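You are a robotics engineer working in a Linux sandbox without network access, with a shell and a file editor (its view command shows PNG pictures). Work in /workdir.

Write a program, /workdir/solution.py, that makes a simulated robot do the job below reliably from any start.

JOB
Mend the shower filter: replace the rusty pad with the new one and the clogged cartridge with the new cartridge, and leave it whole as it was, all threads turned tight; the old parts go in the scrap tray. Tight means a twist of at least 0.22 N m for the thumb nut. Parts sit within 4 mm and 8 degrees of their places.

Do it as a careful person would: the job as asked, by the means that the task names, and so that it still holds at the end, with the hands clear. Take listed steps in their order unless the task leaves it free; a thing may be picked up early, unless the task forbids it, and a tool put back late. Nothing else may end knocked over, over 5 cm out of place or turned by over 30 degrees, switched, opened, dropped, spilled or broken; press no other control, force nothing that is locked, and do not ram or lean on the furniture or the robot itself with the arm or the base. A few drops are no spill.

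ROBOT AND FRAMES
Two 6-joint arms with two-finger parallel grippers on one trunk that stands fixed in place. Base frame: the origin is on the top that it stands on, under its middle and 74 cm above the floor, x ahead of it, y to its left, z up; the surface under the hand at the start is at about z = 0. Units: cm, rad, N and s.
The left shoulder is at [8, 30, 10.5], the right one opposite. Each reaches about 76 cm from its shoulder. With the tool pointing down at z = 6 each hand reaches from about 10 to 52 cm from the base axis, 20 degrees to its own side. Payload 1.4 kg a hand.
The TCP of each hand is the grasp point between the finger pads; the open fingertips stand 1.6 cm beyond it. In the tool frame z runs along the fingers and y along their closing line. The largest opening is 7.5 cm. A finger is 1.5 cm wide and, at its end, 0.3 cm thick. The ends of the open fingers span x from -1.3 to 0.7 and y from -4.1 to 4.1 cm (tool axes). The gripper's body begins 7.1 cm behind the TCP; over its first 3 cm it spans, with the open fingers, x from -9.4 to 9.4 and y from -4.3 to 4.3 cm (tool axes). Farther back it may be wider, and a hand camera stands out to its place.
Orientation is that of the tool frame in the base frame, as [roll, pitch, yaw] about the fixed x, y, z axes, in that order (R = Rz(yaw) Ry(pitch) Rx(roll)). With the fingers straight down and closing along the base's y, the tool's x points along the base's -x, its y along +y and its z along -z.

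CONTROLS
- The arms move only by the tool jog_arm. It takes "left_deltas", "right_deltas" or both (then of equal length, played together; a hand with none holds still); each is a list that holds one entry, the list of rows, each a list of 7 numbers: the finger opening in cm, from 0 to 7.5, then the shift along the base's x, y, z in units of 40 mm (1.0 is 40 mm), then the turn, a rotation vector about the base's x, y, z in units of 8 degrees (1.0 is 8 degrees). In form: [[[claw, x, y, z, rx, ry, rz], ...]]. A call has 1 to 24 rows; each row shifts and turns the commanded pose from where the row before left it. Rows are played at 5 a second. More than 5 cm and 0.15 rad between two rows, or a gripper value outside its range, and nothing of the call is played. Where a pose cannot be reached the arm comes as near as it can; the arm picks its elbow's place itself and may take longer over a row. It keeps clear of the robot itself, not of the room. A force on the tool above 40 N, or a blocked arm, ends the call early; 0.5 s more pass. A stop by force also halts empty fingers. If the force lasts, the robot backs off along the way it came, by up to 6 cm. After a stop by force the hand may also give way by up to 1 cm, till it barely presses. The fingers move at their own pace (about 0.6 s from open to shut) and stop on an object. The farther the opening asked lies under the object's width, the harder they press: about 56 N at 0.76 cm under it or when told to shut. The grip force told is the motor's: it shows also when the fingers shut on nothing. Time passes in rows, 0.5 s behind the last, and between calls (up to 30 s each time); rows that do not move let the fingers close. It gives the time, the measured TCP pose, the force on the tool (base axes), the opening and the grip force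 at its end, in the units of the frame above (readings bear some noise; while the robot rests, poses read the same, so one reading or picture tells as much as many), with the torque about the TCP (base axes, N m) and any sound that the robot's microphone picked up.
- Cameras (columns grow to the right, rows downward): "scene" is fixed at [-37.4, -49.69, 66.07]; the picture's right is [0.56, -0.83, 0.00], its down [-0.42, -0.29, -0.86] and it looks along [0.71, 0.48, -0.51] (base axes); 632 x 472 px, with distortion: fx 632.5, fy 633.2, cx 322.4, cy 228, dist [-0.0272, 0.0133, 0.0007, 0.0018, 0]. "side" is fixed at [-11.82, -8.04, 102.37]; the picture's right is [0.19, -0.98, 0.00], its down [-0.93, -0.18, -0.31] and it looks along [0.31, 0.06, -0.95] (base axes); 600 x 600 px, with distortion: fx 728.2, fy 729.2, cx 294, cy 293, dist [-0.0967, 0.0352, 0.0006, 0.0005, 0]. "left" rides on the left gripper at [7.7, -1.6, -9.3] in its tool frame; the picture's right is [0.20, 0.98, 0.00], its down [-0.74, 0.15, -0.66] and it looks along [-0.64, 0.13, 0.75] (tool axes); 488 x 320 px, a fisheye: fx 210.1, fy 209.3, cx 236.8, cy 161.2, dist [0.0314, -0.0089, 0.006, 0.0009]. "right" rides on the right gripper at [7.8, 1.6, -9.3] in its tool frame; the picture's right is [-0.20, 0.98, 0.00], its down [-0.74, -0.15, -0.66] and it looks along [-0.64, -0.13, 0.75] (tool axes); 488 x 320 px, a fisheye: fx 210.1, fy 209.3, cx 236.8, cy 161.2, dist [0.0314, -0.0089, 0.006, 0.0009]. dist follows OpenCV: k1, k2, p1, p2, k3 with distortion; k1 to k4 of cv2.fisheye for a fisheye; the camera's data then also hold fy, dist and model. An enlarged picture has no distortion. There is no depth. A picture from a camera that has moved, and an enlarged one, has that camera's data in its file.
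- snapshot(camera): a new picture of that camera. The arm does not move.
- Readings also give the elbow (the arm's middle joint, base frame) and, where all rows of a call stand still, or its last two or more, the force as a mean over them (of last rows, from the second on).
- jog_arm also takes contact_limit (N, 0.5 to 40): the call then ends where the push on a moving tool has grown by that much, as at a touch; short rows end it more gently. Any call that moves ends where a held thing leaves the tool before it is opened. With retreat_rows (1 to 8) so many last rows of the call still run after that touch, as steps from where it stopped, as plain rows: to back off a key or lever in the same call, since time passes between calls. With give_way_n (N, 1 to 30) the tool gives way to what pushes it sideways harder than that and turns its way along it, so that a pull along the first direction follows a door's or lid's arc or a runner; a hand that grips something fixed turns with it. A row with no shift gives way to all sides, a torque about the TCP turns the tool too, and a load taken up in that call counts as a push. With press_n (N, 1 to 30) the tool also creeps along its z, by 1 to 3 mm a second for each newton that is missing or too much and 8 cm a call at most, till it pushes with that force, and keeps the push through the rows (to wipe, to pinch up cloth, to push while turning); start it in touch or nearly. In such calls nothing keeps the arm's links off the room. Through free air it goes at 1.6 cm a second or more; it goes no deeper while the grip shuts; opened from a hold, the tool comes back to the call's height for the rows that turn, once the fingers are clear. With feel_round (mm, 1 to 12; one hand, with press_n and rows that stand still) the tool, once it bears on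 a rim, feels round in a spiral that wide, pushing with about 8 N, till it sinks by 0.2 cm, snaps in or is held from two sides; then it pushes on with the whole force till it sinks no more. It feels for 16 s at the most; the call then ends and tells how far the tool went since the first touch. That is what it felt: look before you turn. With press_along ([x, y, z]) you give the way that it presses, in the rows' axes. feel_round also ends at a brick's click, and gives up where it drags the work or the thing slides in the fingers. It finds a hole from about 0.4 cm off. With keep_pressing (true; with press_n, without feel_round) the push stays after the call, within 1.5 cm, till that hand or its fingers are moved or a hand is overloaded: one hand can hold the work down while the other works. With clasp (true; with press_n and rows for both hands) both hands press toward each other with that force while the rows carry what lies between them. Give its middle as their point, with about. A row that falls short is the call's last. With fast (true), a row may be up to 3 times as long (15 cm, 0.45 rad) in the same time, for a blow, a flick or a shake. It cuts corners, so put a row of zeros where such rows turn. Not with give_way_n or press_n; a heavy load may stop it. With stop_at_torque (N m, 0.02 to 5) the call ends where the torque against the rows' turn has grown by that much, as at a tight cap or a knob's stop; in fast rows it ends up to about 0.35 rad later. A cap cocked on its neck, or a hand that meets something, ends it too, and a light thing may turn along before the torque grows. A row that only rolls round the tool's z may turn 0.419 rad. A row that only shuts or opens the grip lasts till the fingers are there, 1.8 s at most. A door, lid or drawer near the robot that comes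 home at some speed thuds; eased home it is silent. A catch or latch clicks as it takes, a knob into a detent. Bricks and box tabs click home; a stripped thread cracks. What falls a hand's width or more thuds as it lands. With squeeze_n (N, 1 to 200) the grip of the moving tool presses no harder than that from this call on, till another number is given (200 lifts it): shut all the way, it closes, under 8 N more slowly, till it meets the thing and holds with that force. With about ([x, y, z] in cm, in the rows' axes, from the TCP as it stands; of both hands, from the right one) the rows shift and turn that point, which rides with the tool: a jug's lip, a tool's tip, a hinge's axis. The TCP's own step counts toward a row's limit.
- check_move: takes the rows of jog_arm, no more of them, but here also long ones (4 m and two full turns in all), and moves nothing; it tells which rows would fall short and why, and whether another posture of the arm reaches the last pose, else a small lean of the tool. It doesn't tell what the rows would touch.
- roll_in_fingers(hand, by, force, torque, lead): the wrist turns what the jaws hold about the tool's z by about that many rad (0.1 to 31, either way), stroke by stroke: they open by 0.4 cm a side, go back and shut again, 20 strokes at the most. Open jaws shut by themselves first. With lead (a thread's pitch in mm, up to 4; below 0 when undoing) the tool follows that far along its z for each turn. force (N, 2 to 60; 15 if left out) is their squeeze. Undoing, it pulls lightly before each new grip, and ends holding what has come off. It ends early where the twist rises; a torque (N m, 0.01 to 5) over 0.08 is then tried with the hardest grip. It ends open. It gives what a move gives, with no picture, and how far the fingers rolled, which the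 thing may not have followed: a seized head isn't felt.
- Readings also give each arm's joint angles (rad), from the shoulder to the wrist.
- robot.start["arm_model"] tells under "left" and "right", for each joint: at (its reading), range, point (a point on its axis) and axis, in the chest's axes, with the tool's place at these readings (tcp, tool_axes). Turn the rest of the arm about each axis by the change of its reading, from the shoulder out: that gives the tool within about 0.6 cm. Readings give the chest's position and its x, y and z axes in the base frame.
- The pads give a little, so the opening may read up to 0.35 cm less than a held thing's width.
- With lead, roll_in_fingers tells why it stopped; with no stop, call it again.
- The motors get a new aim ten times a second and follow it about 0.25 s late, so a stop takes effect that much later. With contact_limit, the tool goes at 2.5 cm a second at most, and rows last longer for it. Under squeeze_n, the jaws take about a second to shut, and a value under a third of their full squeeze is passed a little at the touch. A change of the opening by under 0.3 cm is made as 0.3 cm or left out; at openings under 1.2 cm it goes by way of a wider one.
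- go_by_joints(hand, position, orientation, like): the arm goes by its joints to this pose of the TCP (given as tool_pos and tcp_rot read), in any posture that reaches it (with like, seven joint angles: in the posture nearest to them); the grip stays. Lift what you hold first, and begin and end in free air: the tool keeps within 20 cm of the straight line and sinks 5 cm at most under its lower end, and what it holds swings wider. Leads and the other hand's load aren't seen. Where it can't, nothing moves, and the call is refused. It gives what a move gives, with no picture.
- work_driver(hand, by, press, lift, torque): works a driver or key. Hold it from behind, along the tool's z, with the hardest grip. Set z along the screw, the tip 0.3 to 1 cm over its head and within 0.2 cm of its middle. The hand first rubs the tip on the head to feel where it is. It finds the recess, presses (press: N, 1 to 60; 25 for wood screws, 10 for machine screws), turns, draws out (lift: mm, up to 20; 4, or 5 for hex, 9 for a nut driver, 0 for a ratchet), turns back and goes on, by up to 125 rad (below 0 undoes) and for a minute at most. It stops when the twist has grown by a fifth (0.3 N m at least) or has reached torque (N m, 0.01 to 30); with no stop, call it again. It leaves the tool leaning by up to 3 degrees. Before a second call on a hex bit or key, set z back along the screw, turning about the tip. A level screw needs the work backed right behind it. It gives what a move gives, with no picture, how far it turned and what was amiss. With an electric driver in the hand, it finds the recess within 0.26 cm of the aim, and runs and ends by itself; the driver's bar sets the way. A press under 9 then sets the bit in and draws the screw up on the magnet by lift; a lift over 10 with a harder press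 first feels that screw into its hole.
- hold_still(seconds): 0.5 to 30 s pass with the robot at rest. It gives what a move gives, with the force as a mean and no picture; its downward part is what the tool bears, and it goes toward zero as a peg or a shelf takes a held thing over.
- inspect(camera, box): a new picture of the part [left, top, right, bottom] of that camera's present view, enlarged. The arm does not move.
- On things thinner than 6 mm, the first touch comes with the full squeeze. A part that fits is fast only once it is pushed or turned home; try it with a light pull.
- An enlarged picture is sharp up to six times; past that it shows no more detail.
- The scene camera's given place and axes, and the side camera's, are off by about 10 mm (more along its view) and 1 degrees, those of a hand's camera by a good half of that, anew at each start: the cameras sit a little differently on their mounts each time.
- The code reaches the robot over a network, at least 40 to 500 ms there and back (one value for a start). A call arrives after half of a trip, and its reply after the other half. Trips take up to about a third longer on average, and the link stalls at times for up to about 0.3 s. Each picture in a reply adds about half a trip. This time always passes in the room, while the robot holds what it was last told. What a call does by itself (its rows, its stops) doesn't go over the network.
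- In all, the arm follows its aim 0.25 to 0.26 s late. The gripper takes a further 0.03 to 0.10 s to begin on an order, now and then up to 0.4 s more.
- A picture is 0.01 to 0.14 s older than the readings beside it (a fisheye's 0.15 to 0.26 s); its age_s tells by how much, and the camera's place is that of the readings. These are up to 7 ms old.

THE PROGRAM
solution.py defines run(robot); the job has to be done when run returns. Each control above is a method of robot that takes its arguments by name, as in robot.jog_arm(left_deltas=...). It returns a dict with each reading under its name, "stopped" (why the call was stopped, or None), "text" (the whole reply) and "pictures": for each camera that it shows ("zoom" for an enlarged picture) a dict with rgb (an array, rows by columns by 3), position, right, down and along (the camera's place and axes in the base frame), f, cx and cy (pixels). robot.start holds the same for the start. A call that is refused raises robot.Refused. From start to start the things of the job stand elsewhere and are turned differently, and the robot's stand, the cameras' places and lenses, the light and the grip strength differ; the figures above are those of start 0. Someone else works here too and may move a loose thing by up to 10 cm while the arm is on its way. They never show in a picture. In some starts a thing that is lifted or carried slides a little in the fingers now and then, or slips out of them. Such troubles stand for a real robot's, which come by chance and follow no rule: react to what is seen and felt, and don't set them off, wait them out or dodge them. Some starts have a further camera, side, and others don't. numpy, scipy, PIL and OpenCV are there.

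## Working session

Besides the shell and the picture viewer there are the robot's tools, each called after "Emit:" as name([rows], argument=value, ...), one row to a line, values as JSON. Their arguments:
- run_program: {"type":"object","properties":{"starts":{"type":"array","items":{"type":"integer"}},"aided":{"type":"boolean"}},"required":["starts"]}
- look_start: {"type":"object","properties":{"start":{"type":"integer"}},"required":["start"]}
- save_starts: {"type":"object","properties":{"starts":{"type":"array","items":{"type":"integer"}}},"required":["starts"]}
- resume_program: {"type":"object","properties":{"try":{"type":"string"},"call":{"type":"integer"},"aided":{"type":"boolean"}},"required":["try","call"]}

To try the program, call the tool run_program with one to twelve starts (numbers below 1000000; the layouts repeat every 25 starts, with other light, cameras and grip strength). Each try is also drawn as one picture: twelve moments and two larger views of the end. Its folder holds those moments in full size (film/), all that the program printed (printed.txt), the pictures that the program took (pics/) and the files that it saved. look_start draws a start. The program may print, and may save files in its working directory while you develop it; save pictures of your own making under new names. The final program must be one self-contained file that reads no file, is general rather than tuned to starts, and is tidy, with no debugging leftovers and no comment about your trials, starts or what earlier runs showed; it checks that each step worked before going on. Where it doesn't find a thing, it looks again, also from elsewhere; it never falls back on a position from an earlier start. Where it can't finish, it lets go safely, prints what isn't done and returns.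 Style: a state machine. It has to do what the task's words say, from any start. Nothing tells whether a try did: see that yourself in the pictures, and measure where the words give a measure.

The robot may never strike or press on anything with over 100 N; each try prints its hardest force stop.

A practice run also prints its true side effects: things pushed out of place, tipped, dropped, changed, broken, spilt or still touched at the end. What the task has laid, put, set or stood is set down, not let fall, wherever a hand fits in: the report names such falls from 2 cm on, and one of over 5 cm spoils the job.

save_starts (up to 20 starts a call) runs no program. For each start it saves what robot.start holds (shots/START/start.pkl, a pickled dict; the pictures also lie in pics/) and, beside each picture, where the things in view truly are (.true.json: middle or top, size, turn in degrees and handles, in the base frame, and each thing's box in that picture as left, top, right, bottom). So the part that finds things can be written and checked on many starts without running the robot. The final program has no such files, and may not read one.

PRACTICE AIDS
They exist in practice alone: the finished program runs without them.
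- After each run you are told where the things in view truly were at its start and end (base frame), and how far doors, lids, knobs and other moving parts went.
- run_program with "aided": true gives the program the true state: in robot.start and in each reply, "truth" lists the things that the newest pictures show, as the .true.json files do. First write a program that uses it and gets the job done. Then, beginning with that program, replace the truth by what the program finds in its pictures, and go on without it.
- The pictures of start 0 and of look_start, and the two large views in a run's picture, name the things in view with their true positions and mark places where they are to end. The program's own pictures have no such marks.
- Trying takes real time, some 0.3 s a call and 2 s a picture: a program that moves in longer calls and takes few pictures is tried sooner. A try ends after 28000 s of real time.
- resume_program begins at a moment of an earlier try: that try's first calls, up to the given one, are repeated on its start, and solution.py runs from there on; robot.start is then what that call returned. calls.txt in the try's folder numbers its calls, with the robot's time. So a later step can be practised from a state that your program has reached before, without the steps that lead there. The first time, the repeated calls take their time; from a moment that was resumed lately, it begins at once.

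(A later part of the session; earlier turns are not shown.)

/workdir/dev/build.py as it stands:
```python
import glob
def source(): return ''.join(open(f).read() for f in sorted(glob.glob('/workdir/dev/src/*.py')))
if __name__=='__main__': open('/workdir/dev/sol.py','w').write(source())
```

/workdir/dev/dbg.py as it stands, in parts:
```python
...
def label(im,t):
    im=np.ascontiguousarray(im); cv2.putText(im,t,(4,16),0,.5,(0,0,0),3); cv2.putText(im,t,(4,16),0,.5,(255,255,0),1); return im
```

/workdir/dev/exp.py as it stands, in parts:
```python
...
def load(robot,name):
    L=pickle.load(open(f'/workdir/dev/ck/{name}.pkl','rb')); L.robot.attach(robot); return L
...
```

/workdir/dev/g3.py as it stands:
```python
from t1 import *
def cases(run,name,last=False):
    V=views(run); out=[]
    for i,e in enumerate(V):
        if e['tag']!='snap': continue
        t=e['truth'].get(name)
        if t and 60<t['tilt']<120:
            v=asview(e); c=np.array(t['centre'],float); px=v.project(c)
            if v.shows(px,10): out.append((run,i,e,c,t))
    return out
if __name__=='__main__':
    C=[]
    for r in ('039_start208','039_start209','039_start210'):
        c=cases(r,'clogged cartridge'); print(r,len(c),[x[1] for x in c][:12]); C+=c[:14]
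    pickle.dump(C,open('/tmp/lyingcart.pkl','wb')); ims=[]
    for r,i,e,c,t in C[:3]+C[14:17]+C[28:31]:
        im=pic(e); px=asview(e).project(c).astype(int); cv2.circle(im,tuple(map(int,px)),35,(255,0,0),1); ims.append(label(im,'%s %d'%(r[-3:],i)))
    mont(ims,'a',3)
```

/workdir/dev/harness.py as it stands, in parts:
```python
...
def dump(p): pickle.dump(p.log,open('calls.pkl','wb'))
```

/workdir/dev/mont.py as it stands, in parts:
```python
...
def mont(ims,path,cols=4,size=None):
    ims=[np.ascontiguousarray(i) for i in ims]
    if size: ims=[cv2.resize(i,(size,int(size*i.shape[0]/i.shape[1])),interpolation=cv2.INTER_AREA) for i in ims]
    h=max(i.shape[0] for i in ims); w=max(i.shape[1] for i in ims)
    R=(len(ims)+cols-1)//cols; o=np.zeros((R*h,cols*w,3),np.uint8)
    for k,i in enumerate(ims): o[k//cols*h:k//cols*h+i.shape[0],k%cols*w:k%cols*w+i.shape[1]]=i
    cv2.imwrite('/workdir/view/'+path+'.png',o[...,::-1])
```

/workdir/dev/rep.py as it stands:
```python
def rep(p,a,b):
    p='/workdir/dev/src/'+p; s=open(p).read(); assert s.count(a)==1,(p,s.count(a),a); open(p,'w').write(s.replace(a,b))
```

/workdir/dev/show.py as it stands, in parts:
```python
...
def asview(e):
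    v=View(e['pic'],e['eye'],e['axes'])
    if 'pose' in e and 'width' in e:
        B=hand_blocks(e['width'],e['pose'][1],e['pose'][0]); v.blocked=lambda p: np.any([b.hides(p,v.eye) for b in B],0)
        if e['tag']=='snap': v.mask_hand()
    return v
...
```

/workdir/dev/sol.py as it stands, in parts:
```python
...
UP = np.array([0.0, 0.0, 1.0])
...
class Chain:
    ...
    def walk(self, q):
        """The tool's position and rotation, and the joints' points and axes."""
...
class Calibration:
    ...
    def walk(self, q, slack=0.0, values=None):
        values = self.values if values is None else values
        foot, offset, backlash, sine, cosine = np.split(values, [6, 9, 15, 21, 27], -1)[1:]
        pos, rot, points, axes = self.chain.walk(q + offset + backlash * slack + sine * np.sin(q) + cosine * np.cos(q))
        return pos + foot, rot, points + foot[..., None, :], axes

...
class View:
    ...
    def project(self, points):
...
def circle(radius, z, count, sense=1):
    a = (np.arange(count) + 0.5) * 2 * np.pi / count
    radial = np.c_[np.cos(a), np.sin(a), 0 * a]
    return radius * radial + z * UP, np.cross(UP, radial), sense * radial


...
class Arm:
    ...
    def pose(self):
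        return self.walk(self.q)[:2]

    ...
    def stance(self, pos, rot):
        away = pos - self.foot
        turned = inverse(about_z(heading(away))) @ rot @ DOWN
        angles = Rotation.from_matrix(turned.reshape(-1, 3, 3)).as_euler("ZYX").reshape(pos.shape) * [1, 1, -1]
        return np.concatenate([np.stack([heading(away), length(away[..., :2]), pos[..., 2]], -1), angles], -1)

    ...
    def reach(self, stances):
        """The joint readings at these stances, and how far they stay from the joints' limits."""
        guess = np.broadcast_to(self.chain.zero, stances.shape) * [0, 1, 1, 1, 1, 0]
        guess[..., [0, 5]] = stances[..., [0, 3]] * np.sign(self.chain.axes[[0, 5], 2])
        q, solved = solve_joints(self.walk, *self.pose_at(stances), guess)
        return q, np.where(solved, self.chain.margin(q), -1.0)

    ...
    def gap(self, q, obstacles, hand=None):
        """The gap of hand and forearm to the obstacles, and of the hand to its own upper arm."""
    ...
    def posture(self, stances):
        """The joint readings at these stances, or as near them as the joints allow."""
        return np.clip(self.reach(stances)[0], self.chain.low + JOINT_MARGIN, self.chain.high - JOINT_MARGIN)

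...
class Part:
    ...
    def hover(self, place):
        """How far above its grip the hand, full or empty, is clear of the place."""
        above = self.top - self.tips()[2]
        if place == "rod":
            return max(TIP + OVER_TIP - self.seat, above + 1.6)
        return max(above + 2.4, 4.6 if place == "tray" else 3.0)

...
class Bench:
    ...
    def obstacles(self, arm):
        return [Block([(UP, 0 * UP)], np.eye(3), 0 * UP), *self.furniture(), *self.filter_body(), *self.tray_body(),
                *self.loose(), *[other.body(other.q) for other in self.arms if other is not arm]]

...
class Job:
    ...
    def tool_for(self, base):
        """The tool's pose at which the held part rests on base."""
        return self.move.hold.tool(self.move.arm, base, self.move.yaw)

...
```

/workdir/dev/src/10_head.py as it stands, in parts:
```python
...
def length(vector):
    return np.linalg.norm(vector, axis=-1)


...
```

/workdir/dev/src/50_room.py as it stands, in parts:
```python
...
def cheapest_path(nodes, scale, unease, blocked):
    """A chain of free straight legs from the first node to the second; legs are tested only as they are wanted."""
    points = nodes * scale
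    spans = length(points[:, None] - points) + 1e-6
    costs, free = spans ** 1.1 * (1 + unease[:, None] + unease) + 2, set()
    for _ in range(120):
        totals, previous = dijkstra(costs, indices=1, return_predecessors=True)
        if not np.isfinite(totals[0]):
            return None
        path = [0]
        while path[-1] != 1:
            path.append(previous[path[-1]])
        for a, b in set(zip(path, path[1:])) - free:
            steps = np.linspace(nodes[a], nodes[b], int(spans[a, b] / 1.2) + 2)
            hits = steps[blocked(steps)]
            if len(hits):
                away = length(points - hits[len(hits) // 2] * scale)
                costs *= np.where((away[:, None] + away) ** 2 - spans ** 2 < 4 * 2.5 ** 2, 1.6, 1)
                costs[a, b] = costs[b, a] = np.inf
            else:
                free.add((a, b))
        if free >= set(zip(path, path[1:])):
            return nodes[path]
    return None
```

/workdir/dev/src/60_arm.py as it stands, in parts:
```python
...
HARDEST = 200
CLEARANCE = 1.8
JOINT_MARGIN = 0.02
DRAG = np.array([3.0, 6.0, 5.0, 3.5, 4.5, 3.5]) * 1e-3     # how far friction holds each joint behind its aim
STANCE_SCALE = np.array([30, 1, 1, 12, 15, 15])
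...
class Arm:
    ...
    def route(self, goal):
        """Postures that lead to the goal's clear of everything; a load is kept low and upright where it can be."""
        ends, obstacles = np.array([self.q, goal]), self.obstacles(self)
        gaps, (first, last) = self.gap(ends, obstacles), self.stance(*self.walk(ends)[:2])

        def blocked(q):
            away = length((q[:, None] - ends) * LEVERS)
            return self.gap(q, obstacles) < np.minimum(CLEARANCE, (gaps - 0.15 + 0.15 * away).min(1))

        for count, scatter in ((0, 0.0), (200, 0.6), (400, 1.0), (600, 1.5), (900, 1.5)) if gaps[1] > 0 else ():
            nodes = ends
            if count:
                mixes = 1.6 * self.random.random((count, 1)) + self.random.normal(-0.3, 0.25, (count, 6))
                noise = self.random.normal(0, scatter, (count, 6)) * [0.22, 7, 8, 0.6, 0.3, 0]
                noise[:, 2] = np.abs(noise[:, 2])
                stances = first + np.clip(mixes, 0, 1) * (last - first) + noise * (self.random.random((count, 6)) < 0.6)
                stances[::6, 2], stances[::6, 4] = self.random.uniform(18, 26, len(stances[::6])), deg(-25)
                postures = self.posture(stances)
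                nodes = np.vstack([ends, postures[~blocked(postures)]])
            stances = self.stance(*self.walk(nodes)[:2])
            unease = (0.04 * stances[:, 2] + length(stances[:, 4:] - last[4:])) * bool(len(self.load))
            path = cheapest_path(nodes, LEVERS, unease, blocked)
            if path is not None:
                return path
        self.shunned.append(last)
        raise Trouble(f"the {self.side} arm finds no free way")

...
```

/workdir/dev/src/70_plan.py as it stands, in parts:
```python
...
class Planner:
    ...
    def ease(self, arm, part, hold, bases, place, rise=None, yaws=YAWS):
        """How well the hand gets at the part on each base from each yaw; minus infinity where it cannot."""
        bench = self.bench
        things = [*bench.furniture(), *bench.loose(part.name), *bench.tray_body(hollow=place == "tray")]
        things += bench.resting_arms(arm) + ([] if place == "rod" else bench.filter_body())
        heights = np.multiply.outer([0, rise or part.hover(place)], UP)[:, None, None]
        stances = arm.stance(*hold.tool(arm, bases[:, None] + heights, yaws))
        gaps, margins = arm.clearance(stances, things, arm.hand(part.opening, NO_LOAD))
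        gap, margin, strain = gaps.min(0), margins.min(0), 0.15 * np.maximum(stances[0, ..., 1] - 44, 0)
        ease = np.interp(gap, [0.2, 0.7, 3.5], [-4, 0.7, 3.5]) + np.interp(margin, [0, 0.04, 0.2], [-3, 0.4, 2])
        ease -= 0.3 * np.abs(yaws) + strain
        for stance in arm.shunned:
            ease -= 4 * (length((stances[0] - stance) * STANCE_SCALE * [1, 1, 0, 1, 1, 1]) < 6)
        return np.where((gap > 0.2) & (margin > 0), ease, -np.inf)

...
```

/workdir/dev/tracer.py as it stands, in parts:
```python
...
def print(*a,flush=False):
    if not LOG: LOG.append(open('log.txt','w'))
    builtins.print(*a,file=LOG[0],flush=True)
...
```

View /workdir/view/a.png

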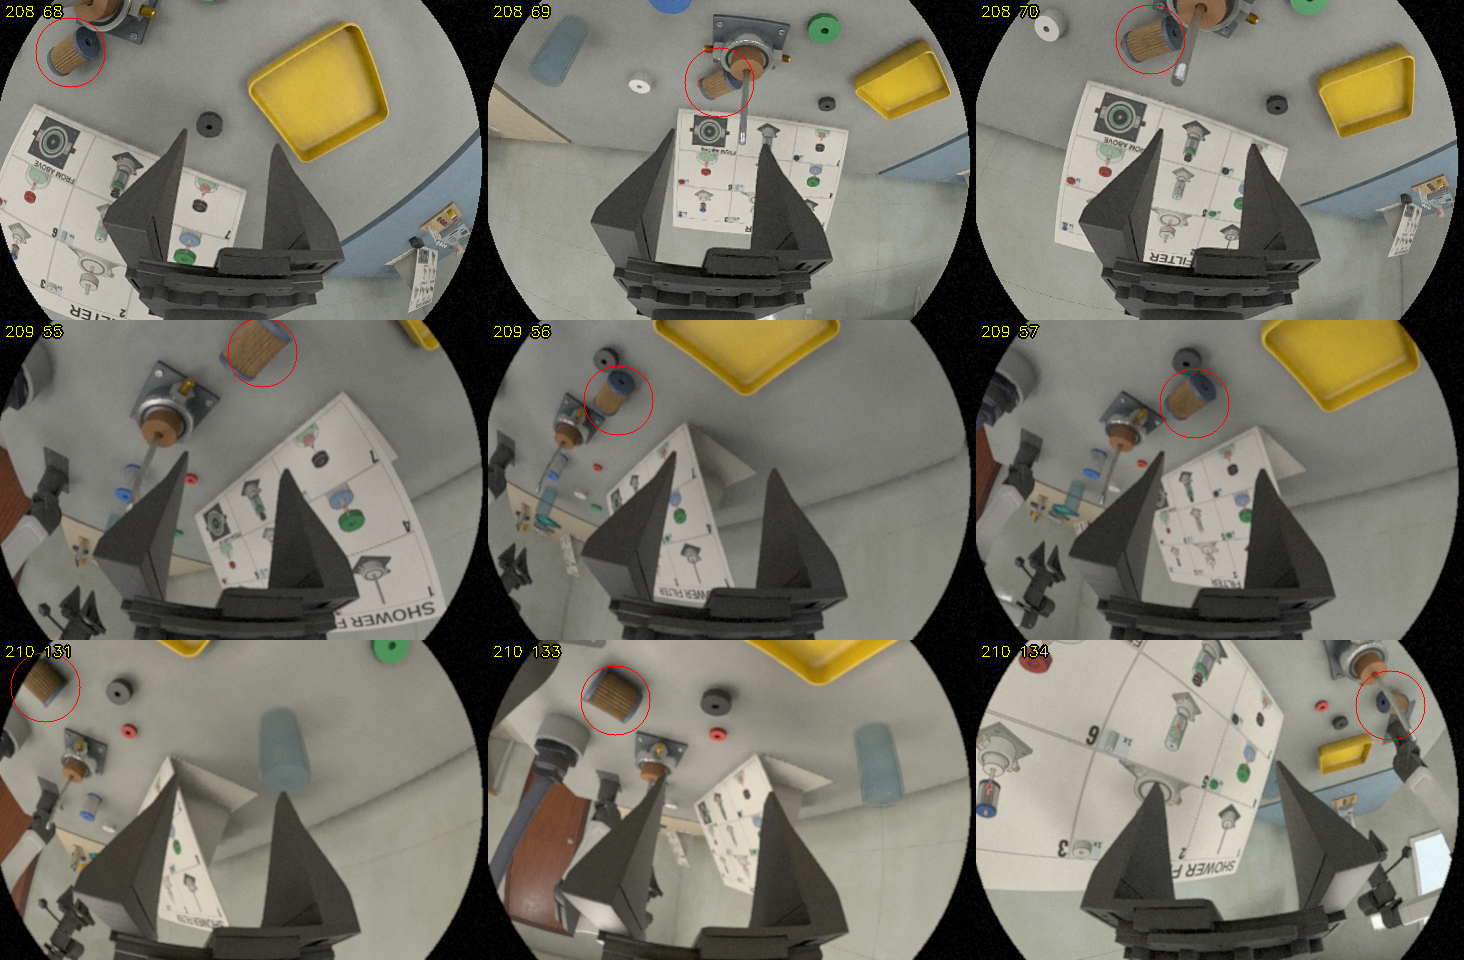

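```bash
cd /workdir/runs; cat > ../dev/lg <<'E'
#!/bin/bash
# lg run pattern count
grep -v -E 'TEXT|square' /workdir/runs/$1/log.txt | awk "/$2/{f=1} f" | grep -v -E "${4:-zzzz}" | head -$3 | sed -E 's/ +/ /g; s/ real[0-9]+ cpu[0-9]+//; s/\[ /[/g' | cut -c1-160
E
chmod +x ../dev/lg; ../dev/lg 039_start207 "DROPPED filter" 22 "rusty"; echo; ../dev/lg 039_start205 "DROPPED seal" 8; echo; ../dev/lg 039_start211 "DROPPED thumb" 60 "rusty|new pad|new cart|snap|recover"
```

```text
DROPPED filter bell from [40. -10. 7.]
!! 214 set_down: dropped
[214 t460] recover
[216 t463] review
 snap l (-54,43,14,26,-28) v53
 look l filter bell v54 0.31/86 NONE | true [40. -16.8 2.9] tilt 90 err [-9.52 -4.43 2.09]
 look l filter bell p180 v55 0.39/85 NONE | true [40. -16.8 2.9] tilt 90 err [-9.16 -3.87 2.45]
 look l filter bell p90 v56 0.17/87 NONE | true [40. -16.8 2.9] tilt 90 err [-7.82 8.06 -0.1 ]
 look l filter bell p-90 v57 0.26/85 NONE | true [40. -16.8 2.9] tilt 90 err [-7.56 7.65 0.02]
 look l filter bell p90 v58 0.23/73 NONE | true [40. -16.8 2.9] tilt 90 err [-5.07 0.97 -0.05]
 look l filter bell p-90 v59 0.14/87 NONE | true [40. -16.8 2.9] tilt 90 err [-2.4 0.64 0.05]
 look l filter bell p90 v60 0.31/85 NONE | true [40. -16.8 2.9] tilt 90 err [-6.5 3.2 -0.1]
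 look l filter bell p-90 v61 0.35/85 NONE | true [40. -16.8 2.9] tilt 90 err [-5.8 2.71 -0.1 ]
 look l filter bell p90 v62 0.19/85 NONE | true [40. -16.8 2.9] tilt 90 err [-3.44 11.52 0.13]
 look l filter bell p-90 v63 0.16/85 NONE | true [40. -16.8 2.9] tilt 90 err [-3.36 12.33 -0.2 ]
 snap l (-18,36,15,-29,-32) v64
 look l filter bell v65 0.27/84 NONE | true [40. -16.8 2.9] tilt 90 err [-1.66 -1.37 1.96]
 look l filter bell p180 v66 0.20/85 NONE | true [40. -16.8 2.9] tilt 90 err [-1.02 -1.39 2.1 ]
 look l filter bell v67 0.26/84 NONE | true [40. -16.8 2.9] tilt 90 err [1.36 -1.99 1.86]
 look l filter bell p180 v68 0.27/85 NONE | true [40. -16.8 2.9] tilt 90 err [2.47 -4.09 2.28]
 look l filter bell p90 v69 0.32/85 NONE | true [40. -16.8 2.9] tilt 90 err [-6.66 2.53 -0.03]
 look l filter bell p-90 v70 0.25/85 NONE | true [40. -16.8 2.9] tilt 90 err [-6.84 1.96 -0.16]

DROPPED sealing ring from [26. -12. 17.]
!! 217 set_down: dropped
[217 t439] recover
[218 t440] review
 snap r (41,21,19,28,-16) v56
 look r sealing ring p90 v57 0.17/72 NONE | true [28.5 -15. 18.1] tilt 0 err [2.26 7.18 -16.8 ]
 look r sealing ring p90 v58 0.18/71 NONE | true [28.5 -15. 18.1] tilt 0 err [13.84 3.78 -16.67]
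 snap r (-3,28,15,71,-15) v59

DROPPED thumb nut from [16. -3. 4.]
!! 183 set_down: dropped
[184 t424] review
 look r thumb nut v44 0.78/72 at [14.73 -7.78 -0.24] moved [-0.11 -0.05 -0.24] | true [16. -8. 0.9] tilt 180 err [-1.27 0.22 -0.24]
 look r thumb nut p180 v45 0.93/72 at [14.74 -7.77 0.23] moved [-0.09 -0.04 0.23] | true [16. -8. 0.9] tilt 180 err [-1.26 0.23 0.23]
[193 t432] take thumb nut right table>table [43. -42. 0.] tilt -44 pitch 180>-90 tilt2 34
 look r thumb nut p180 v50 0.85/72 at [14.65 -7.86 0.03] moved [-0.09 -0.08 -0.2 ] | true [16. -8. 0.9] tilt 180 err [-1.35 0.14 0.03]
 look r thumb nut p180 v51 0.84/56 at [14.64 -7.87 0. ] moved [-0. -0.01 -0.03] | true [16. -8. 0.9] tilt 180 err [-1.36 0.13 0. ]
[203 t446] lift
[205 t449] set_down
!! 205 set_down: the right arm finds no free way
[205 t449] lay_aside
[205 t449] set_down
 lowered, off [0.05 -0.06 0.29] F [-0.4 0.2 -0.3] w 3.4
 touch True base [42.86 -41.88 0.09] F [-1. 0.6 0. ] w 3.4
 look r thumb nut p-90 v52 0.96/54 at [43.02 -42.36 0.14] moved [0.16 -0.48 0.05] yaw -108 | true [45.5 -41.6 1.8] tilt 90 err [-2.48 -0.76 0.14]
[225 t482] take thumb nut right table>table [39.5 -42. 0. ] tilt -44 pitch -90>0 tilt2 34
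 look r thumb nut p-90 v53 0.80/70 at [42.96 -42.27 -0.11] moved [-0.05 0.11 -0.25] yaw -109 | true [45.5 -41.6 1.8] tilt 90 err [-2.54 -0.67 -0.11]
 look r thumb nut p-90 v54 0.67/67 at [43. -42.31 -0.21] moved [0.04 -0.03 -0.11] yaw -108 | true [45.5 -41.6 1.8] tilt 90 err [-2.5 -0.71 -0.21]
[237 t498] lift
!! 239 lift: the right hand has lost its load
[240 t503] review
 look r thumb nut v56 0.79/70 at [43.24 -44.63 0.12] moved [0.11 -0.2 0.12] | true [45.6 -44. 0.9] tilt 0 err [-2.36 -0.63 0.12]
 look r thumb nut p180 v57 0.51/70 NONE | true [45.6 -44. 0.9] tilt 0 err [-2.36 -0.74 0.5 ]
[249 t512] take sealing ring right rod>table [39.5 -7. 0. ] tilt -25 
[255 t527] lift
[256 t529] set_down
!! 257 set_down: the right hand has lost its load
[258 t533] review
 look r sealing ring v63 0.84/70 at [38.69 -6.6 -0.18] moved [-0.03 -0.01 -0.18] | true [39.9 -6. 0.5] tilt 180 err [-1.21 -0.6 -0.23]
 look r thumb nut v65 0.79/70 at [43.12 -44.72 0.02] moved [0.13 0.14 0.02] | true [45.6 -44. 0.9] tilt 0 err [-2.48 -0.72 0.02]
 look r thumb nut p180 v66 0.53/70 NONE | true [45.6 -44. 0.9] tilt 0 err [-2.36 -0.83 0.37]
[270 t546] take filter bell right rod>table [25.5 -35. 0. ] tilt -30 
[282 t563] lift
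 hand r filter bell v71 0.75/61 shift [-0.08 -0.01 -0.17] turn [-0.38 -1.1 ] w 5.74 | true [28.4 -10.1 23. ] tilt 0 err [-1.21 -0.2 -0.12]
[287 t570] set_down
DROPPED filter bell from [30. -21. 16.]
!! 288 set_down: dropped
[289 t579] review
 look r filter bell v73 0.30/84 NONE | true [48.9 -17.4 2.8] tilt 90 err [-18.05 11.32 2.21]
 look r filter bell p180 v74 0.26/80 NONE | true [48.9 -17.4 2.8] tilt 90 err [-18.12 10.85 2.56]
 look r filter bell p90 v75 0.51/84 NONE | true [48.9 -17.4 2.8] tilt 90 err [-1.59 -0.59 -0.19]
 look r filter bell p-90 v76 0.40/84 NONE | true [48.9 -17.4 2.8] tilt 90 err [-1.34 -0.46 -0.32]
 look r filter bell p90 v78 0.20/85 NONE | true [48.9 -17.4 2.8] tilt 90 err [-23.41 -0.69 0.15]
 look r filter bell p-90 v79 0.16/85 NONE | true [48.9 -17.4 2.8] tilt 90 err [-24.07 -0.22 0.07]
 look r filter bell p90 v80 0.20/87 NONE | true [48.9 -17.4 2.8] tilt 90 err [-19.94 0.33 0.4 ]
 look r filter bell p-90 v81 0.16/85 NONE | true [48.9 -17.4 2.8] tilt 90 err [-20.27 -0.65 0.21]
 look r filter bell p90 v82 0.24/85 NONE | true [48.9 -17.4 2.8] tilt 90 err [-1.72 -0.76 -0.24]
 look r filter bell p-90 v83 0.20/85 NONE | true [48.9 -17.4 2.8] tilt 90 err [-1.52 -0.84 0.04]
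 look r filter bell v85 0.26/82 NONE | true [48.9 -17.4 2.8] tilt 90 err [-10.46 5.01 2.23]
 look r filter bell p180 v86 0.32/77 NONE | true [48.9 -17.4 2.8] tilt 90 err [-10.5 5.02 2.26]
 look r filter bell v87 0.30/86 NONE | true [48.9 -17.4 2.8] tilt 90 err [-16.96 6.88 2.12]
 look r filter bell p180 v88 0.27/85 NONE | true [48.9 -17.4 2.8] tilt 90 err [-18.76 6.98 2.36]
 look r filter bell p90 v89 0.22/85 NONE | true [48.9 -17.4 2.8] tilt 90 err [-8.37 5.2 -0.06]
 look r filter bell p-90 v90 0.19/85 NONE | true [48.9 -17.4 2.8] tilt 90 err [-8.05 5.76 0.09]
 look r filter bell p90 v91 0.31/72 NONE | true [48.9 -17.4 2.8] tilt 90 err [-9.15 4.74 0.33]
 look r filter bell p-90 v92 0.24/71 NONE | true [48.9 -17.4 2.8] tilt 90 err [-8.65 4.64 0.1 ]
 look r filter bell p90 v93 0.21/85 NONE | true [48.9 -17.4 2.8] tilt 90 err [-8.8 6.92 0.19]
 look r filter bell p-90 v94 0.14/87 NONE | true [48.9 -17.4 2.8] tilt 90 err [-8.44 6.81 0.12]
 look r filter bell p90 v95 0.17/69 NONE | true [48.9 -17.4 2.8] tilt 90 err [-12.84 3.98 0.08]
```

```bash
cd /workdir/runs; ../dev/lg 039_start207 "DROPPED filter" 8 "rusty|NONE|snap|recover"; echo; ../dev/lg 039_start205 "DROPPED seal" 10 "rusty|NONE|snap|recover|new "; grep 'look . sealing' 039_start205/log.txt | tail -1; echo; ../dev/lg 039_start211 "DROPPED filter" 16 "rusty|NONE|snap|recover|new |nut|ring"; cd ../dev; cat > g4.py <<'E'
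from g3 import *
C=[]; ims=[]
for r in ('039_start207','039_start211','039_start204','039_start210'):
    c=cases(r,'filter bell'); print(r,[x[1] for x in c]); C+=c
    for r,i,e,c,t in c[:3]:
        im=pic(e); px=asview(e).project(c).astype(int); cv2.circle(im,tuple(map(int,px)),45,(255,0,0),1); ims.append(label(im,'%s %d'%(r[-3:],i)))
pickle.dump(C,open('/tmp/lyingbell.pkl','wb')); mont(ims,'a',3)
E
python3 g4.py
```

```text
DROPPED filter bell from [40. -10. 7.]
!! 214 set_down: dropped
[216 t463] review
 look l filter bell v76 0.81/84 at [31.43 -26.43 0.13] moved [-0.03 -0.63 0.13] LEAN 4 | true [40. -16.8 2.9] tilt 90 err [-8.57 -9.63 2.33]
 look r thumb nut v79 0.91/70 at [36.01 -26.5 0.09] moved [0.16 0.02 0.09] | true [37.2 -25.9 0.9] tilt 0 err [-1.19 -0.6 0.09]
 look r thumb nut p180 v80 0.66/70 at [36.07 -26.45 0.52] moved [0.22 0.07 0.52] | true [37.2 -25.9 0.9] tilt 0 err [-1.13 -0.55 0.52]
 look r sealing ring v82 0.87/70 at [12.45 -14.3 -0.01] moved [0.19 -0.24 -0.01] | true [13.3 -14.3 0.5] tilt 0 err [-0.85 -0. -0.06]
 look r new pad v84 1.00/64 at [28.49 -38.76 0.03] moved [0.09 0.21 0.03] | true [29.8 -38.5 1. ] tilt 0 err [-1.31 -0.26 0.03]

DROPPED sealing ring from [26. -12. 17.]
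!! 217 set_down: dropped
[218 t440] review
 look l sealing ring v63 0.92/72 at [11.6 -29.21 -0.25] moved [-0.29 -0.9 -0.25] | true [28.5 -15. 18.1] tilt 0 err [-16.9 -14.21 -17.9 ]
 look r thumb nut v65 0.81/70 at [36.02 -31.83 -0.36] moved [0.6 -0.07 -0.36] | true [36.3 -30.9 0.9] tilt 0 err [-0.28 -0.93 -0.36]
 look r thumb nut p180 v66 0.60/70 at [36.11 -31.81 0.06] moved [0.7 -0.04 0.06] | true [36.3 -30.9 0.9] tilt 0 err [-0.19 -0.91 0.06]
[241 t467] take filter bell right rod>table [39.5 3.5 0. ] tilt -30 
[251 t481] lift
 hand r filter bell v71 0.72/61 shift [0.11 0.03 -0.05] turn [-0.17 -1.52] w 5.68 | true [28.5 -15. 9.1] tilt 0 err [0.62 -0.33 13.8 ]
[256 t488] set_down
   look l sealing ring  v183 0.86/70 at [ 11.7  -29.29  -0.03] moved [ 0.   -0.08 -0.03]  | true [ 28.5 -15.   18.1] tilt 0 err [-16.8  -14.29 -17.68]

DROPPED filter bell from [30. -21. 16.]
!! 288 set_down: dropped
[289 t579] review
 look r filter bell p90 v130 0.84/77 at [47.87 -18.21 -0.43] moved [1.07 -0.21 -0.43] yaw -98 | true [48.9 -17.4 2.8] tilt 90 err [-1.03 -0.81 -0.33]
[343 t646] take filter bell right table>table [25.5 -38.5 0. ] tilt -48 pitch -90>0 tilt2 43
 look r filter bell p-90 v141 0.78/83 at [47.34 -18.37 -0.46] moved [-0.53 -0.19 -0.03] yaw 82 | true [48.9 -17.4 2.8] tilt 90 err [-1.56 -0.97 -0.36]
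 look r filter bell p-90 v142 0.79/63 at [47.12 -18.77 -0.33] moved [-0.22 -0.41 0.13] yaw 82 | true [48.9 -17.4 2.8] tilt 90 err [-1.78 -1.37 -0.23]
[354 t662] lift
[356 t666] set_down
 lowered, off [0.08 -0.03 -0.08] F [1. 0.9 -0.3] w 5.7
 touch True base [25.65 -38.69 0.43] F [1.6 0.9 -1.5] w 5.7
[378 t692] find
 look r filter bell v147 0.82/66 at [26.21 -38.55 -0.28] moved [0.36 0.39 -0.28] | true [28.2 -38.3 5.1] tilt 0 err [-1.99 -0.25 -0.28]
 look r filter bell p180 v148 0.57/56 at [25.96 -38.79 -0.38] moved [0.11 0.15 -0.38] | true [28.2 -38.3 5.1] tilt 0 err [-2.24 -0.49 -0.38]Traceback (most recent call last):
  File "/workdir/dev/g4.py", line 4, in <module>
    c=cases(r,'filter bell'); print(r,[x[1] for x in c]); C+=c
  File "/workdir/dev/g3.py", line 3, in cases
    V=views(run); out=[]
  File "/workdir/dev/show.py", line 9, in views
    f=open(d+'/views.pks','rb'); L=Lazy()
FileNotFoundError: [Errno 2] No such file or directory: '/workdir/runs/039_start207/views.pks'
```

View /workdir/view/a.png

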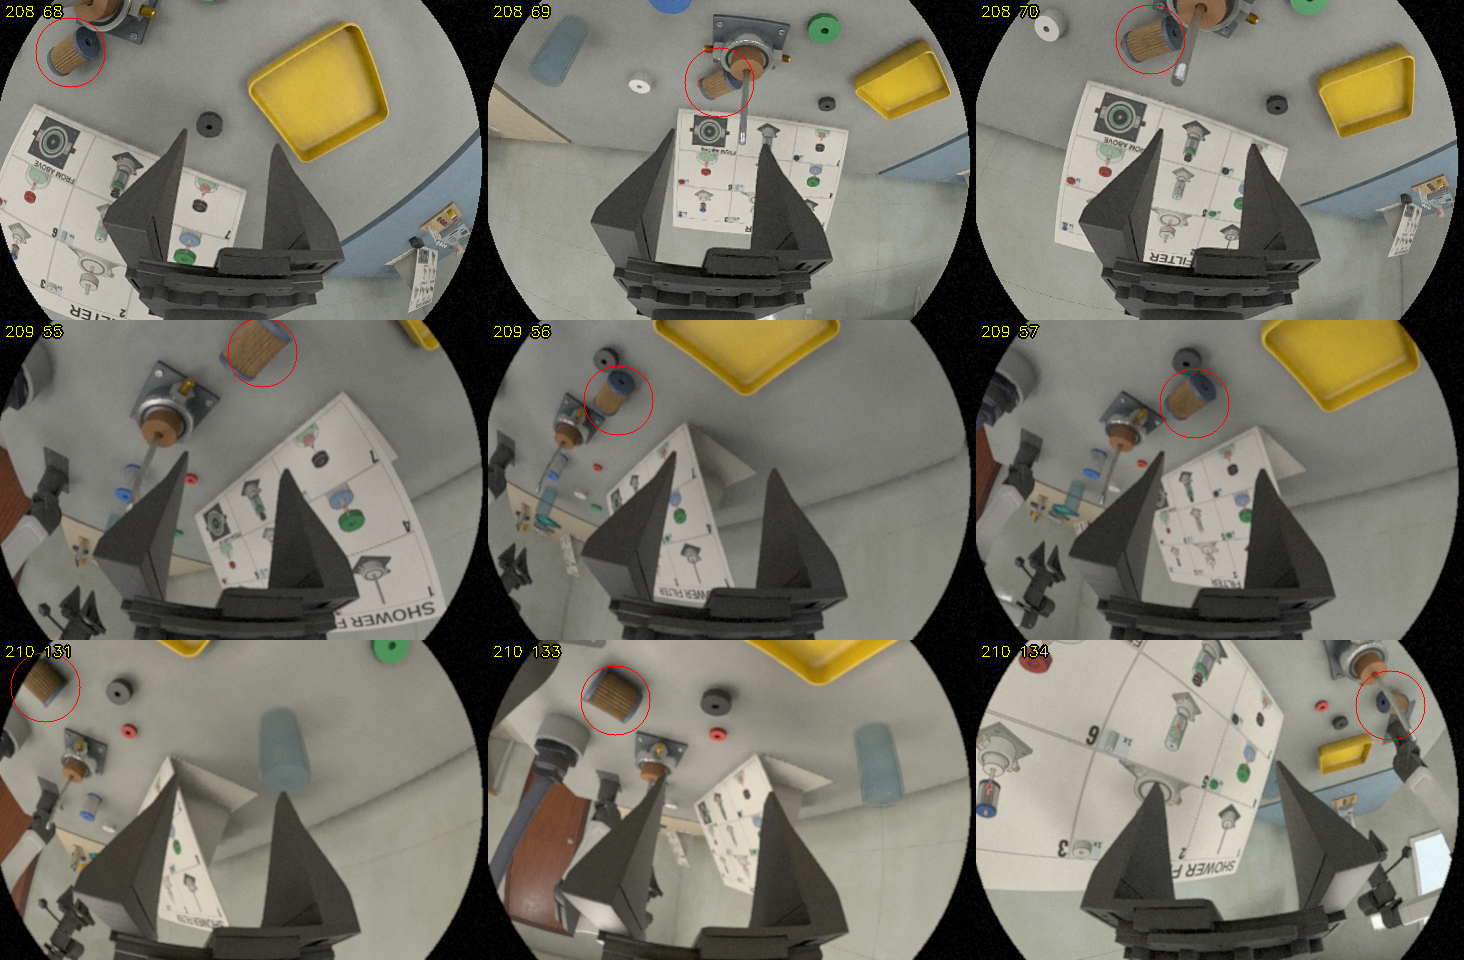

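```bash
cd /workdir/runs; ls 039_start207/pics/*.png | xargs -n1 basename | tr '\n' ' ' | cut -c400-1500; grep -n -B4 'v76 ' 039_start207/log.txt | cut -c1-120; sed -n 214,246p 039_start207/calls.txt | cut -c1-70 | grep -v inspect
```

```text
zoom.png 073_zoom.png 076_zoom.png 080_zoom.png 083_right.png 206_right.png 207_zoom.png 209_right.png 210_zoom.png 212_right.png 213_zoom.png 226_right.png 227_zoom.png 229_right.png 230_zoom.png 232_right.png 233_zoom.png 235_right.png 236_zoom.png 254_zoom.png 259_left.png 260_zoom.png 261_zoom.png 262_zoom.png 263_zoom.png 264_zoom.png 266_left.png 267_zoom.png 268_zoom.png 269_zoom.png 270_zoom.png 271_zoom.png 274_left.png 275_zoom.png 278_right.png 279_zoom.png 281_right.png 282_zoom.png 284_right.png 285_zoom.png 287_right.png 288_zoom.png 290_right.png 291_zoom.png 302_zoom.png 313_zoom.png 327_zoom.png 330_right.png 332_right.png 334_right.png 336_zoom.png 346_zoom.png 
107-   look l filter bell p-90 v72 0.24/85 NONE  | true [ 40.  -16.8   2.9] tilt 90 err [ 2.39 -1.98 -0.33]
108-   look l filter bell p90 v73 0.22/85 NONE  | true [ 40.  -16.8   2.9] tilt 90 err [-4.83  3.65  0.07]
109-   look l filter bell p-90 v74 0.19/85 NONE  | true [ 40.  -16.8   2.9] tilt 90 err [-3.47  4.95  0.07]
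110-   snap l (-44,30,19,-0,-36) v75
111:   look l filter bell  v76 0.81/84 at [ 31.43 -26.43   0.13] moved [-0.03 -0.63  0.13] LEAN 4  | true [ 40.  -16.8  
214 460.3 s jog_arm
215 461.6 s jog_arm
216 462.7 s jog_arm
217 464.7 s jog_arm
218 464.9 s snapshot
224 471.6 s jog_arm
225 471.7 s snapshot
231 478.1 s jog_arm
232 478.3 s snapshot
234 483.1 s jog_arm
235 485.8 s jog_arm
236 486.0 s snapshot
238 490.8 s jog_arm
239 491.0 s snapshot
241 495.1 s jog_arm
242 495.3 s snapshot
244 497.9 s jog_arm
245 498.1 s snapshot
```

```bash
cd /workdir/dev; cat > pv.py <<'E'
import sys,cv2,glob,numpy as np; from mont import mont; from dbg import label
r=sys.argv[1]; ims=[]
for n in sys.argv[2].split(','):
    f=glob.glob('/workdir/runs/%s/pics/%03d_*.png'%(r,int(n)))[0]; ims.append(label((255*(cv2.imread(f)[...,::-1]/255.)**.7).astype(np.uint8),n))
mont(ims,'a',int(sys.argv[3]),int(sys.argv[4]))
E
python3 pv.py 039_start207 259,266,274,275 4 380
```

```text
(no output)
```

View /workdir/view/a.png

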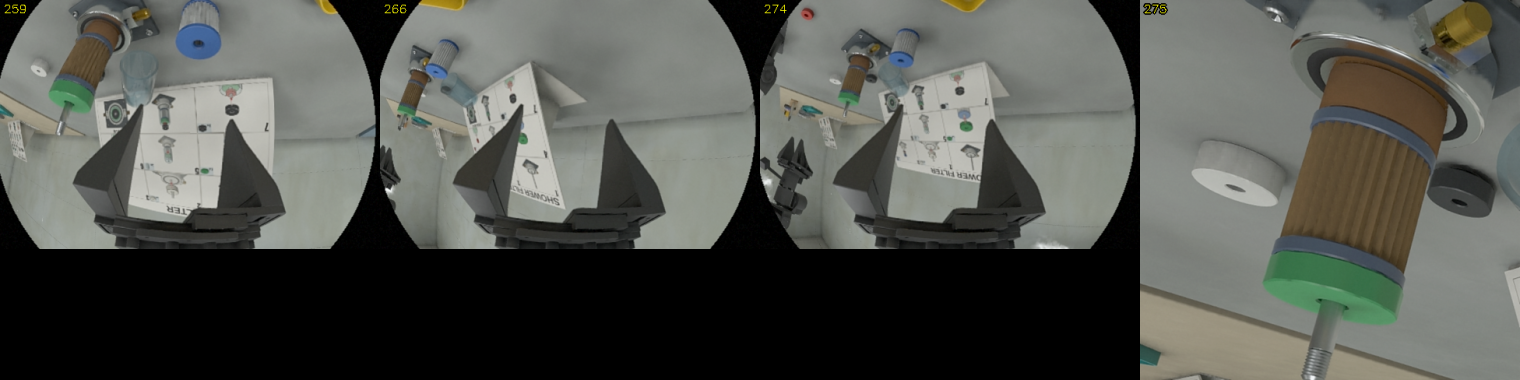

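```bash
cd /workdir/dev; ls ../runs/039_start210 | grep -E 'ck_0(66|72)'; cat > g5.py <<'E'
from tracer import *
from builtins import print
for f in ('039_start211/ck_0205_set_down','039_start210/ck_0666_set_down','039_start210/ck_0723_set_down'):
    J,_=pickle.load(open('/workdir/runs/%s.pkl'%f,'rb')); m=J.move; a=m.arm
    s=a.stance(*J.tool_for(m.target+m.part.hover(m.goal)*UP)); g=a.posture(s); O=J.bench.obstacles(a)
    print(m.target,'from',a.stance(*a.pose()),'to',s,'\n q',a.q,g,a.reach(s)[1],'got',a.stance(*a.walk(g)[:2]),'\n gaps',[a.gap(np.array([a.q,g]),[o]).round(1).tolist() for o in O[:2]],a.gap(np.array([a.q,g]),O))
E
python3 g5.py
```

```text
ck_0664_lift.pkl
ck_0666_lay_aside.pkl
ck_0666_recover.pkl
ck_0666_set_down.pkl
ck_0668_set_down.pkl
ck_0721_lift.pkl
ck_0723_lay_aside.pkl
ck_0723_recover.pkl
ck_0723_set_down.pkl
ck_0725_set_down.pkl
[ 43. -42.   0.] from [ 1.22 23.19  8.91 -0.55 -0.76 -0.01] to [-0.33 38.91  7.76 -1.55  0.59 -0.  ] 
 q [ 1.51 -0.6   2.47  0.59  2.11  0.69] [-0.63  0.66  1.32  1.29  1.03  1.21] 0.20938814600285616 got [-0.33 38.91  7.76 -1.55  0.59 -0.  ] 
 gaps [[5.8, 3.1], [3.4, 17.6]] [1.57 3.11]
[32.5 17.5  0. ] from [-0.34 35.06  9.77  0.27 -0.43 -0.01] to [ 1.06 53.79  9.85 -0.   -0.44 -0.  ] 
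 q [-0.38  0.06  1.86  0.75  1.44 -0.3 ] [ 1.07  0.94  0.54  1.17  1.58 -0.02] 0.3269855006373752 got [ 1.06 53.79  9.85 -0.   -0.44 -0.  ] 
 gaps [[2.9, 3.0], [13.4, 10.2]] [2.87 2.95]
[32.5 17.5  0. ] from [-0.31 39.46  9.74  0.   -0.61 -0.  ] to [ 1.06 53.8   9.97 -0.   -0.61  0.  ] 
 q [-0.32  0.07  1.92  0.49  1.57 -0.03] [ 1.07  0.65  1.11  0.71  1.59 -0.02] 0.7863143336132463 got [ 1.06 53.8   9.97  0.   -0.61  0.  ] 
 gaps [[2.7, 2.9], [16.9, 10.2]] [2.72 2.95]
```

```bash
cd /workdir/dev; python3 - <<'E'
from rep import rep
rep('60_arm.py','np.minimum(CLEARANCE, (gaps','np.minimum(clearance, (gaps')
rep('60_arm.py','''        for count, scatter in ((0, 0.0), (200, 0.6), (400, 1.0), (600, 1.5), (900, 1.5)) if gaps[1] > 0 else ():''','''        for count, scatter, clearance in ROUTE_TRIALS if gaps[1] > 0 else ():''')
rep('60_arm.py','CLEARANCE = 1.8\n','ROUTE_TRIALS = (0, 0.0, 1.8), (200, 0.6, 1.8), (400, 1.0, 1.8), (600, 1.5, 1.8), (400, 0.7, 1.2), (600, 1.3, 0.9)\n')
rep('70_plan.py','''            ease -= 4 * (length((stances[0] - stance) * STANCE_SCALE * [1, 1, 0, 1, 1, 1]) < 6)
''','''            away = (stances[0] - stance) * STANCE_SCALE * [1, 1, 0, 1, 1, 1]
            ease -= 3 * (length(away) < 6) + 1.5 * (length(away[..., :2]) < 6)
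''')
E
python3 build.py; cat > g5.py <<'E'
from tracer import *
from builtins import print
_c=sol.cheapest_path
def cp(n,*a):
    t=time.time(); r=_c(n,*a); print(' ',len(n),None if r is None else len(r),'%.1fs'%(time.time()-t),end=';'); return r
sol.cheapest_path=cp
for f in ('039_start211/ck_0205_set_down','039_start210/ck_0666_set_down','039_start210/ck_0723_set_down'):
    J,_=pickle.load(open('/workdir/runs/%s.pkl'%f,'rb')); m=J.move; a=m.arm
    s=a.stance(*J.tool_for(m.target+m.part.hover(m.goal)*UP)); g=a.posture(s); O=J.bench.obstacles(a)
    print([(i,type(o).__name__,a.gap(np.array([a.q,g]),[o]).round(1).tolist()) for i,o in enumerate(O) if a.gap(np.array([a.q,g]),[o]).min()<3.3])
    for k in range(3):
        try: p=a.route(g); print(a.stance(*a.walk(p[1:-1])[:2]).round(1).tolist())
        except Trouble as e: print(e)
E
python3 g5.py
```

```text
[(0, 'Block', [5.8, 3.1]), (5, 'Block', [1.6, 17.5])]
  2 None 0.0s;  129 6 0.5s;[[1.1, 29.6, 12.2, -0.3, -0.3, -0.0], [0.8, 40.2, 11.5, -1.9, 0.0, -0.0], [0.4, 35.2, 8.4, -1.4, 0.6, -0.0], [-0.1, 40.9, 8.1, -1.6, 0.5, -0.0]]
  2 None 0.0s;  144 6 0.5s;[[1.2, 19.0, 12.0, -0.7, -0.4, -0.0], [0.4, 23.0, 14.8, -1.7, 0.1, -0.0], [0.1, 29.2, 12.6, -1.5, 0.2, -0.0], [-0.2, 35.0, 7.9, -1.6, 0.6, -0.0]]
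  2 None 0.0s;  138 6 0.4s;[[1.2, 23.2, 8.9, -0.6, -0.7, -0.0], [0.8, 18.0, 13.0, -0.6, -0.4, -0.0], [0.1, 27.2, 8.8, -0.9, 0.1, -0.0], [-0.1, 33.1, 9.3, -1.5, 0.6, -0.0]]
[(0, 'Block', [2.9, 3.0])]
  2 None 0.0s;  75 None 0.5s;  172 None 0.6s;  207 None 0.6s;  193 None 0.5s;  287 None 0.6s;the right arm finds no free way
  2 None 0.0s;  89 None 0.5s;  159 None 0.6s;  224 None 0.6s;  160 None 0.5s;  275 None 0.6s;the right arm finds no free way
  2 None 0.0s;  61 None 0.5s;  153 None 0.5s;  210 None 0.5s;  170 None 0.5s;  272 None 0.6s;the right arm finds no free way
[(0, 'Block', [2.7, 2.9])]
  2 None 0.0s;  78 None 0.4s;  142 None 0.4s;  204 None 0.5s;  160 None 0.5s;  264 None 0.6s;the right arm finds no free way
  2 None 0.0s;  77 None 0.4s;  159 None 0.5s;  204 None 0.5s;  159 None 0.5s;  248 None 0.5s;the right arm finds no free way
  2 None 0.0s;  78 None 0.5s;  138 None 0.5s;  202 None 0.5s;  178 None 0.5s;  261 None 0.5s;the right arm finds no free way
```

```bash
cd /workdir/dev; python3 - <<'E'
from rep import rep
rep('50_room.py','for _ in range(120):','for _ in range(500):')
E
python3 build.py; python3 g5.py | tail -8 | cut -c1-260
```

```text
[(0, 'Block', [2.9, 3.0])]
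  2 None 0.0s;  75 None 1.9s;  172 7 1.8s;[[-0.3, 30.2, 16.4, -0.8, -0.4, -0.0], [0.2, 26.5, 15.6, 0.2, -0.4, -0.0], [1.0, 43.0, 15.2, 0.7, -0.4, -0.0], [1.1, 46.8, 15.8, 0.2, -0.4, -0.0], [1.1, 49.6, 18.4, -0.0, -0.5, -0.0]]
  2 None 0.0s;  91 7 1.0s;[[-0.3, 37.2, 12.0, 0.3, -0.4, -0.0], [-0.3, 35.1, 24.4, -0.5, -0.4, -0.0], [-0.1, 32.9, 24.5, -0.5, -0.4, -0.0], [0.5, 35.1, 22.5, 0.2, -0.4, -0.0], [1.1, 49.4, 14.3, -0.1, -0.4, -0.0]]
  2 None 0.0s;  75 5 0.6s;[[-0.2, 29.5, 20.6, 0.3, -0.4, -0.0], [0.6, 27.3, 22.4, 0.4, -0.4, -0.0], [1.1, 50.7, 10.8, -0.0, -0.4, -0.0]]
[(0, 'Block', [2.7, 2.9])]
  2 None 0.0s;  78 None 1.7s;  142 5 1.0s;[[-0.3, 30.8, 18.4, 0.4, -0.4, -0.0], [0.5, 29.0, 15.7, 0.0, -0.1, -0.0], [1.1, 46.8, 10.5, 0.6, -0.6, 0.0]]
  2 None 0.0s;  61 None 1.7s;  129 6 1.5s;[[-0.3, 34.2, 25.8, -0.1, -0.6, -0.0], [0.2, 31.7, 23.2, 0.0, -0.4, -0.0], [0.9, 37.2, 12.4, 0.0, -0.1, -0.0], [1.0, 52.3, 14.2, 0.0, -0.6, -0.0]]
  2 None 0.0s;  73 None 1.8s;  142 6 1.0s;[[-0.3, 25.2, 16.1, 0.0, -0.4, -0.0], [0.8, 36.1, 18.0, 0.0, -0.4, -0.0], [0.8, 42.8, 18.1, 0.0, -0.6, -0.0], [1.1, 53.8, 18.0, -0.1, -0.8, 0.0]]
```

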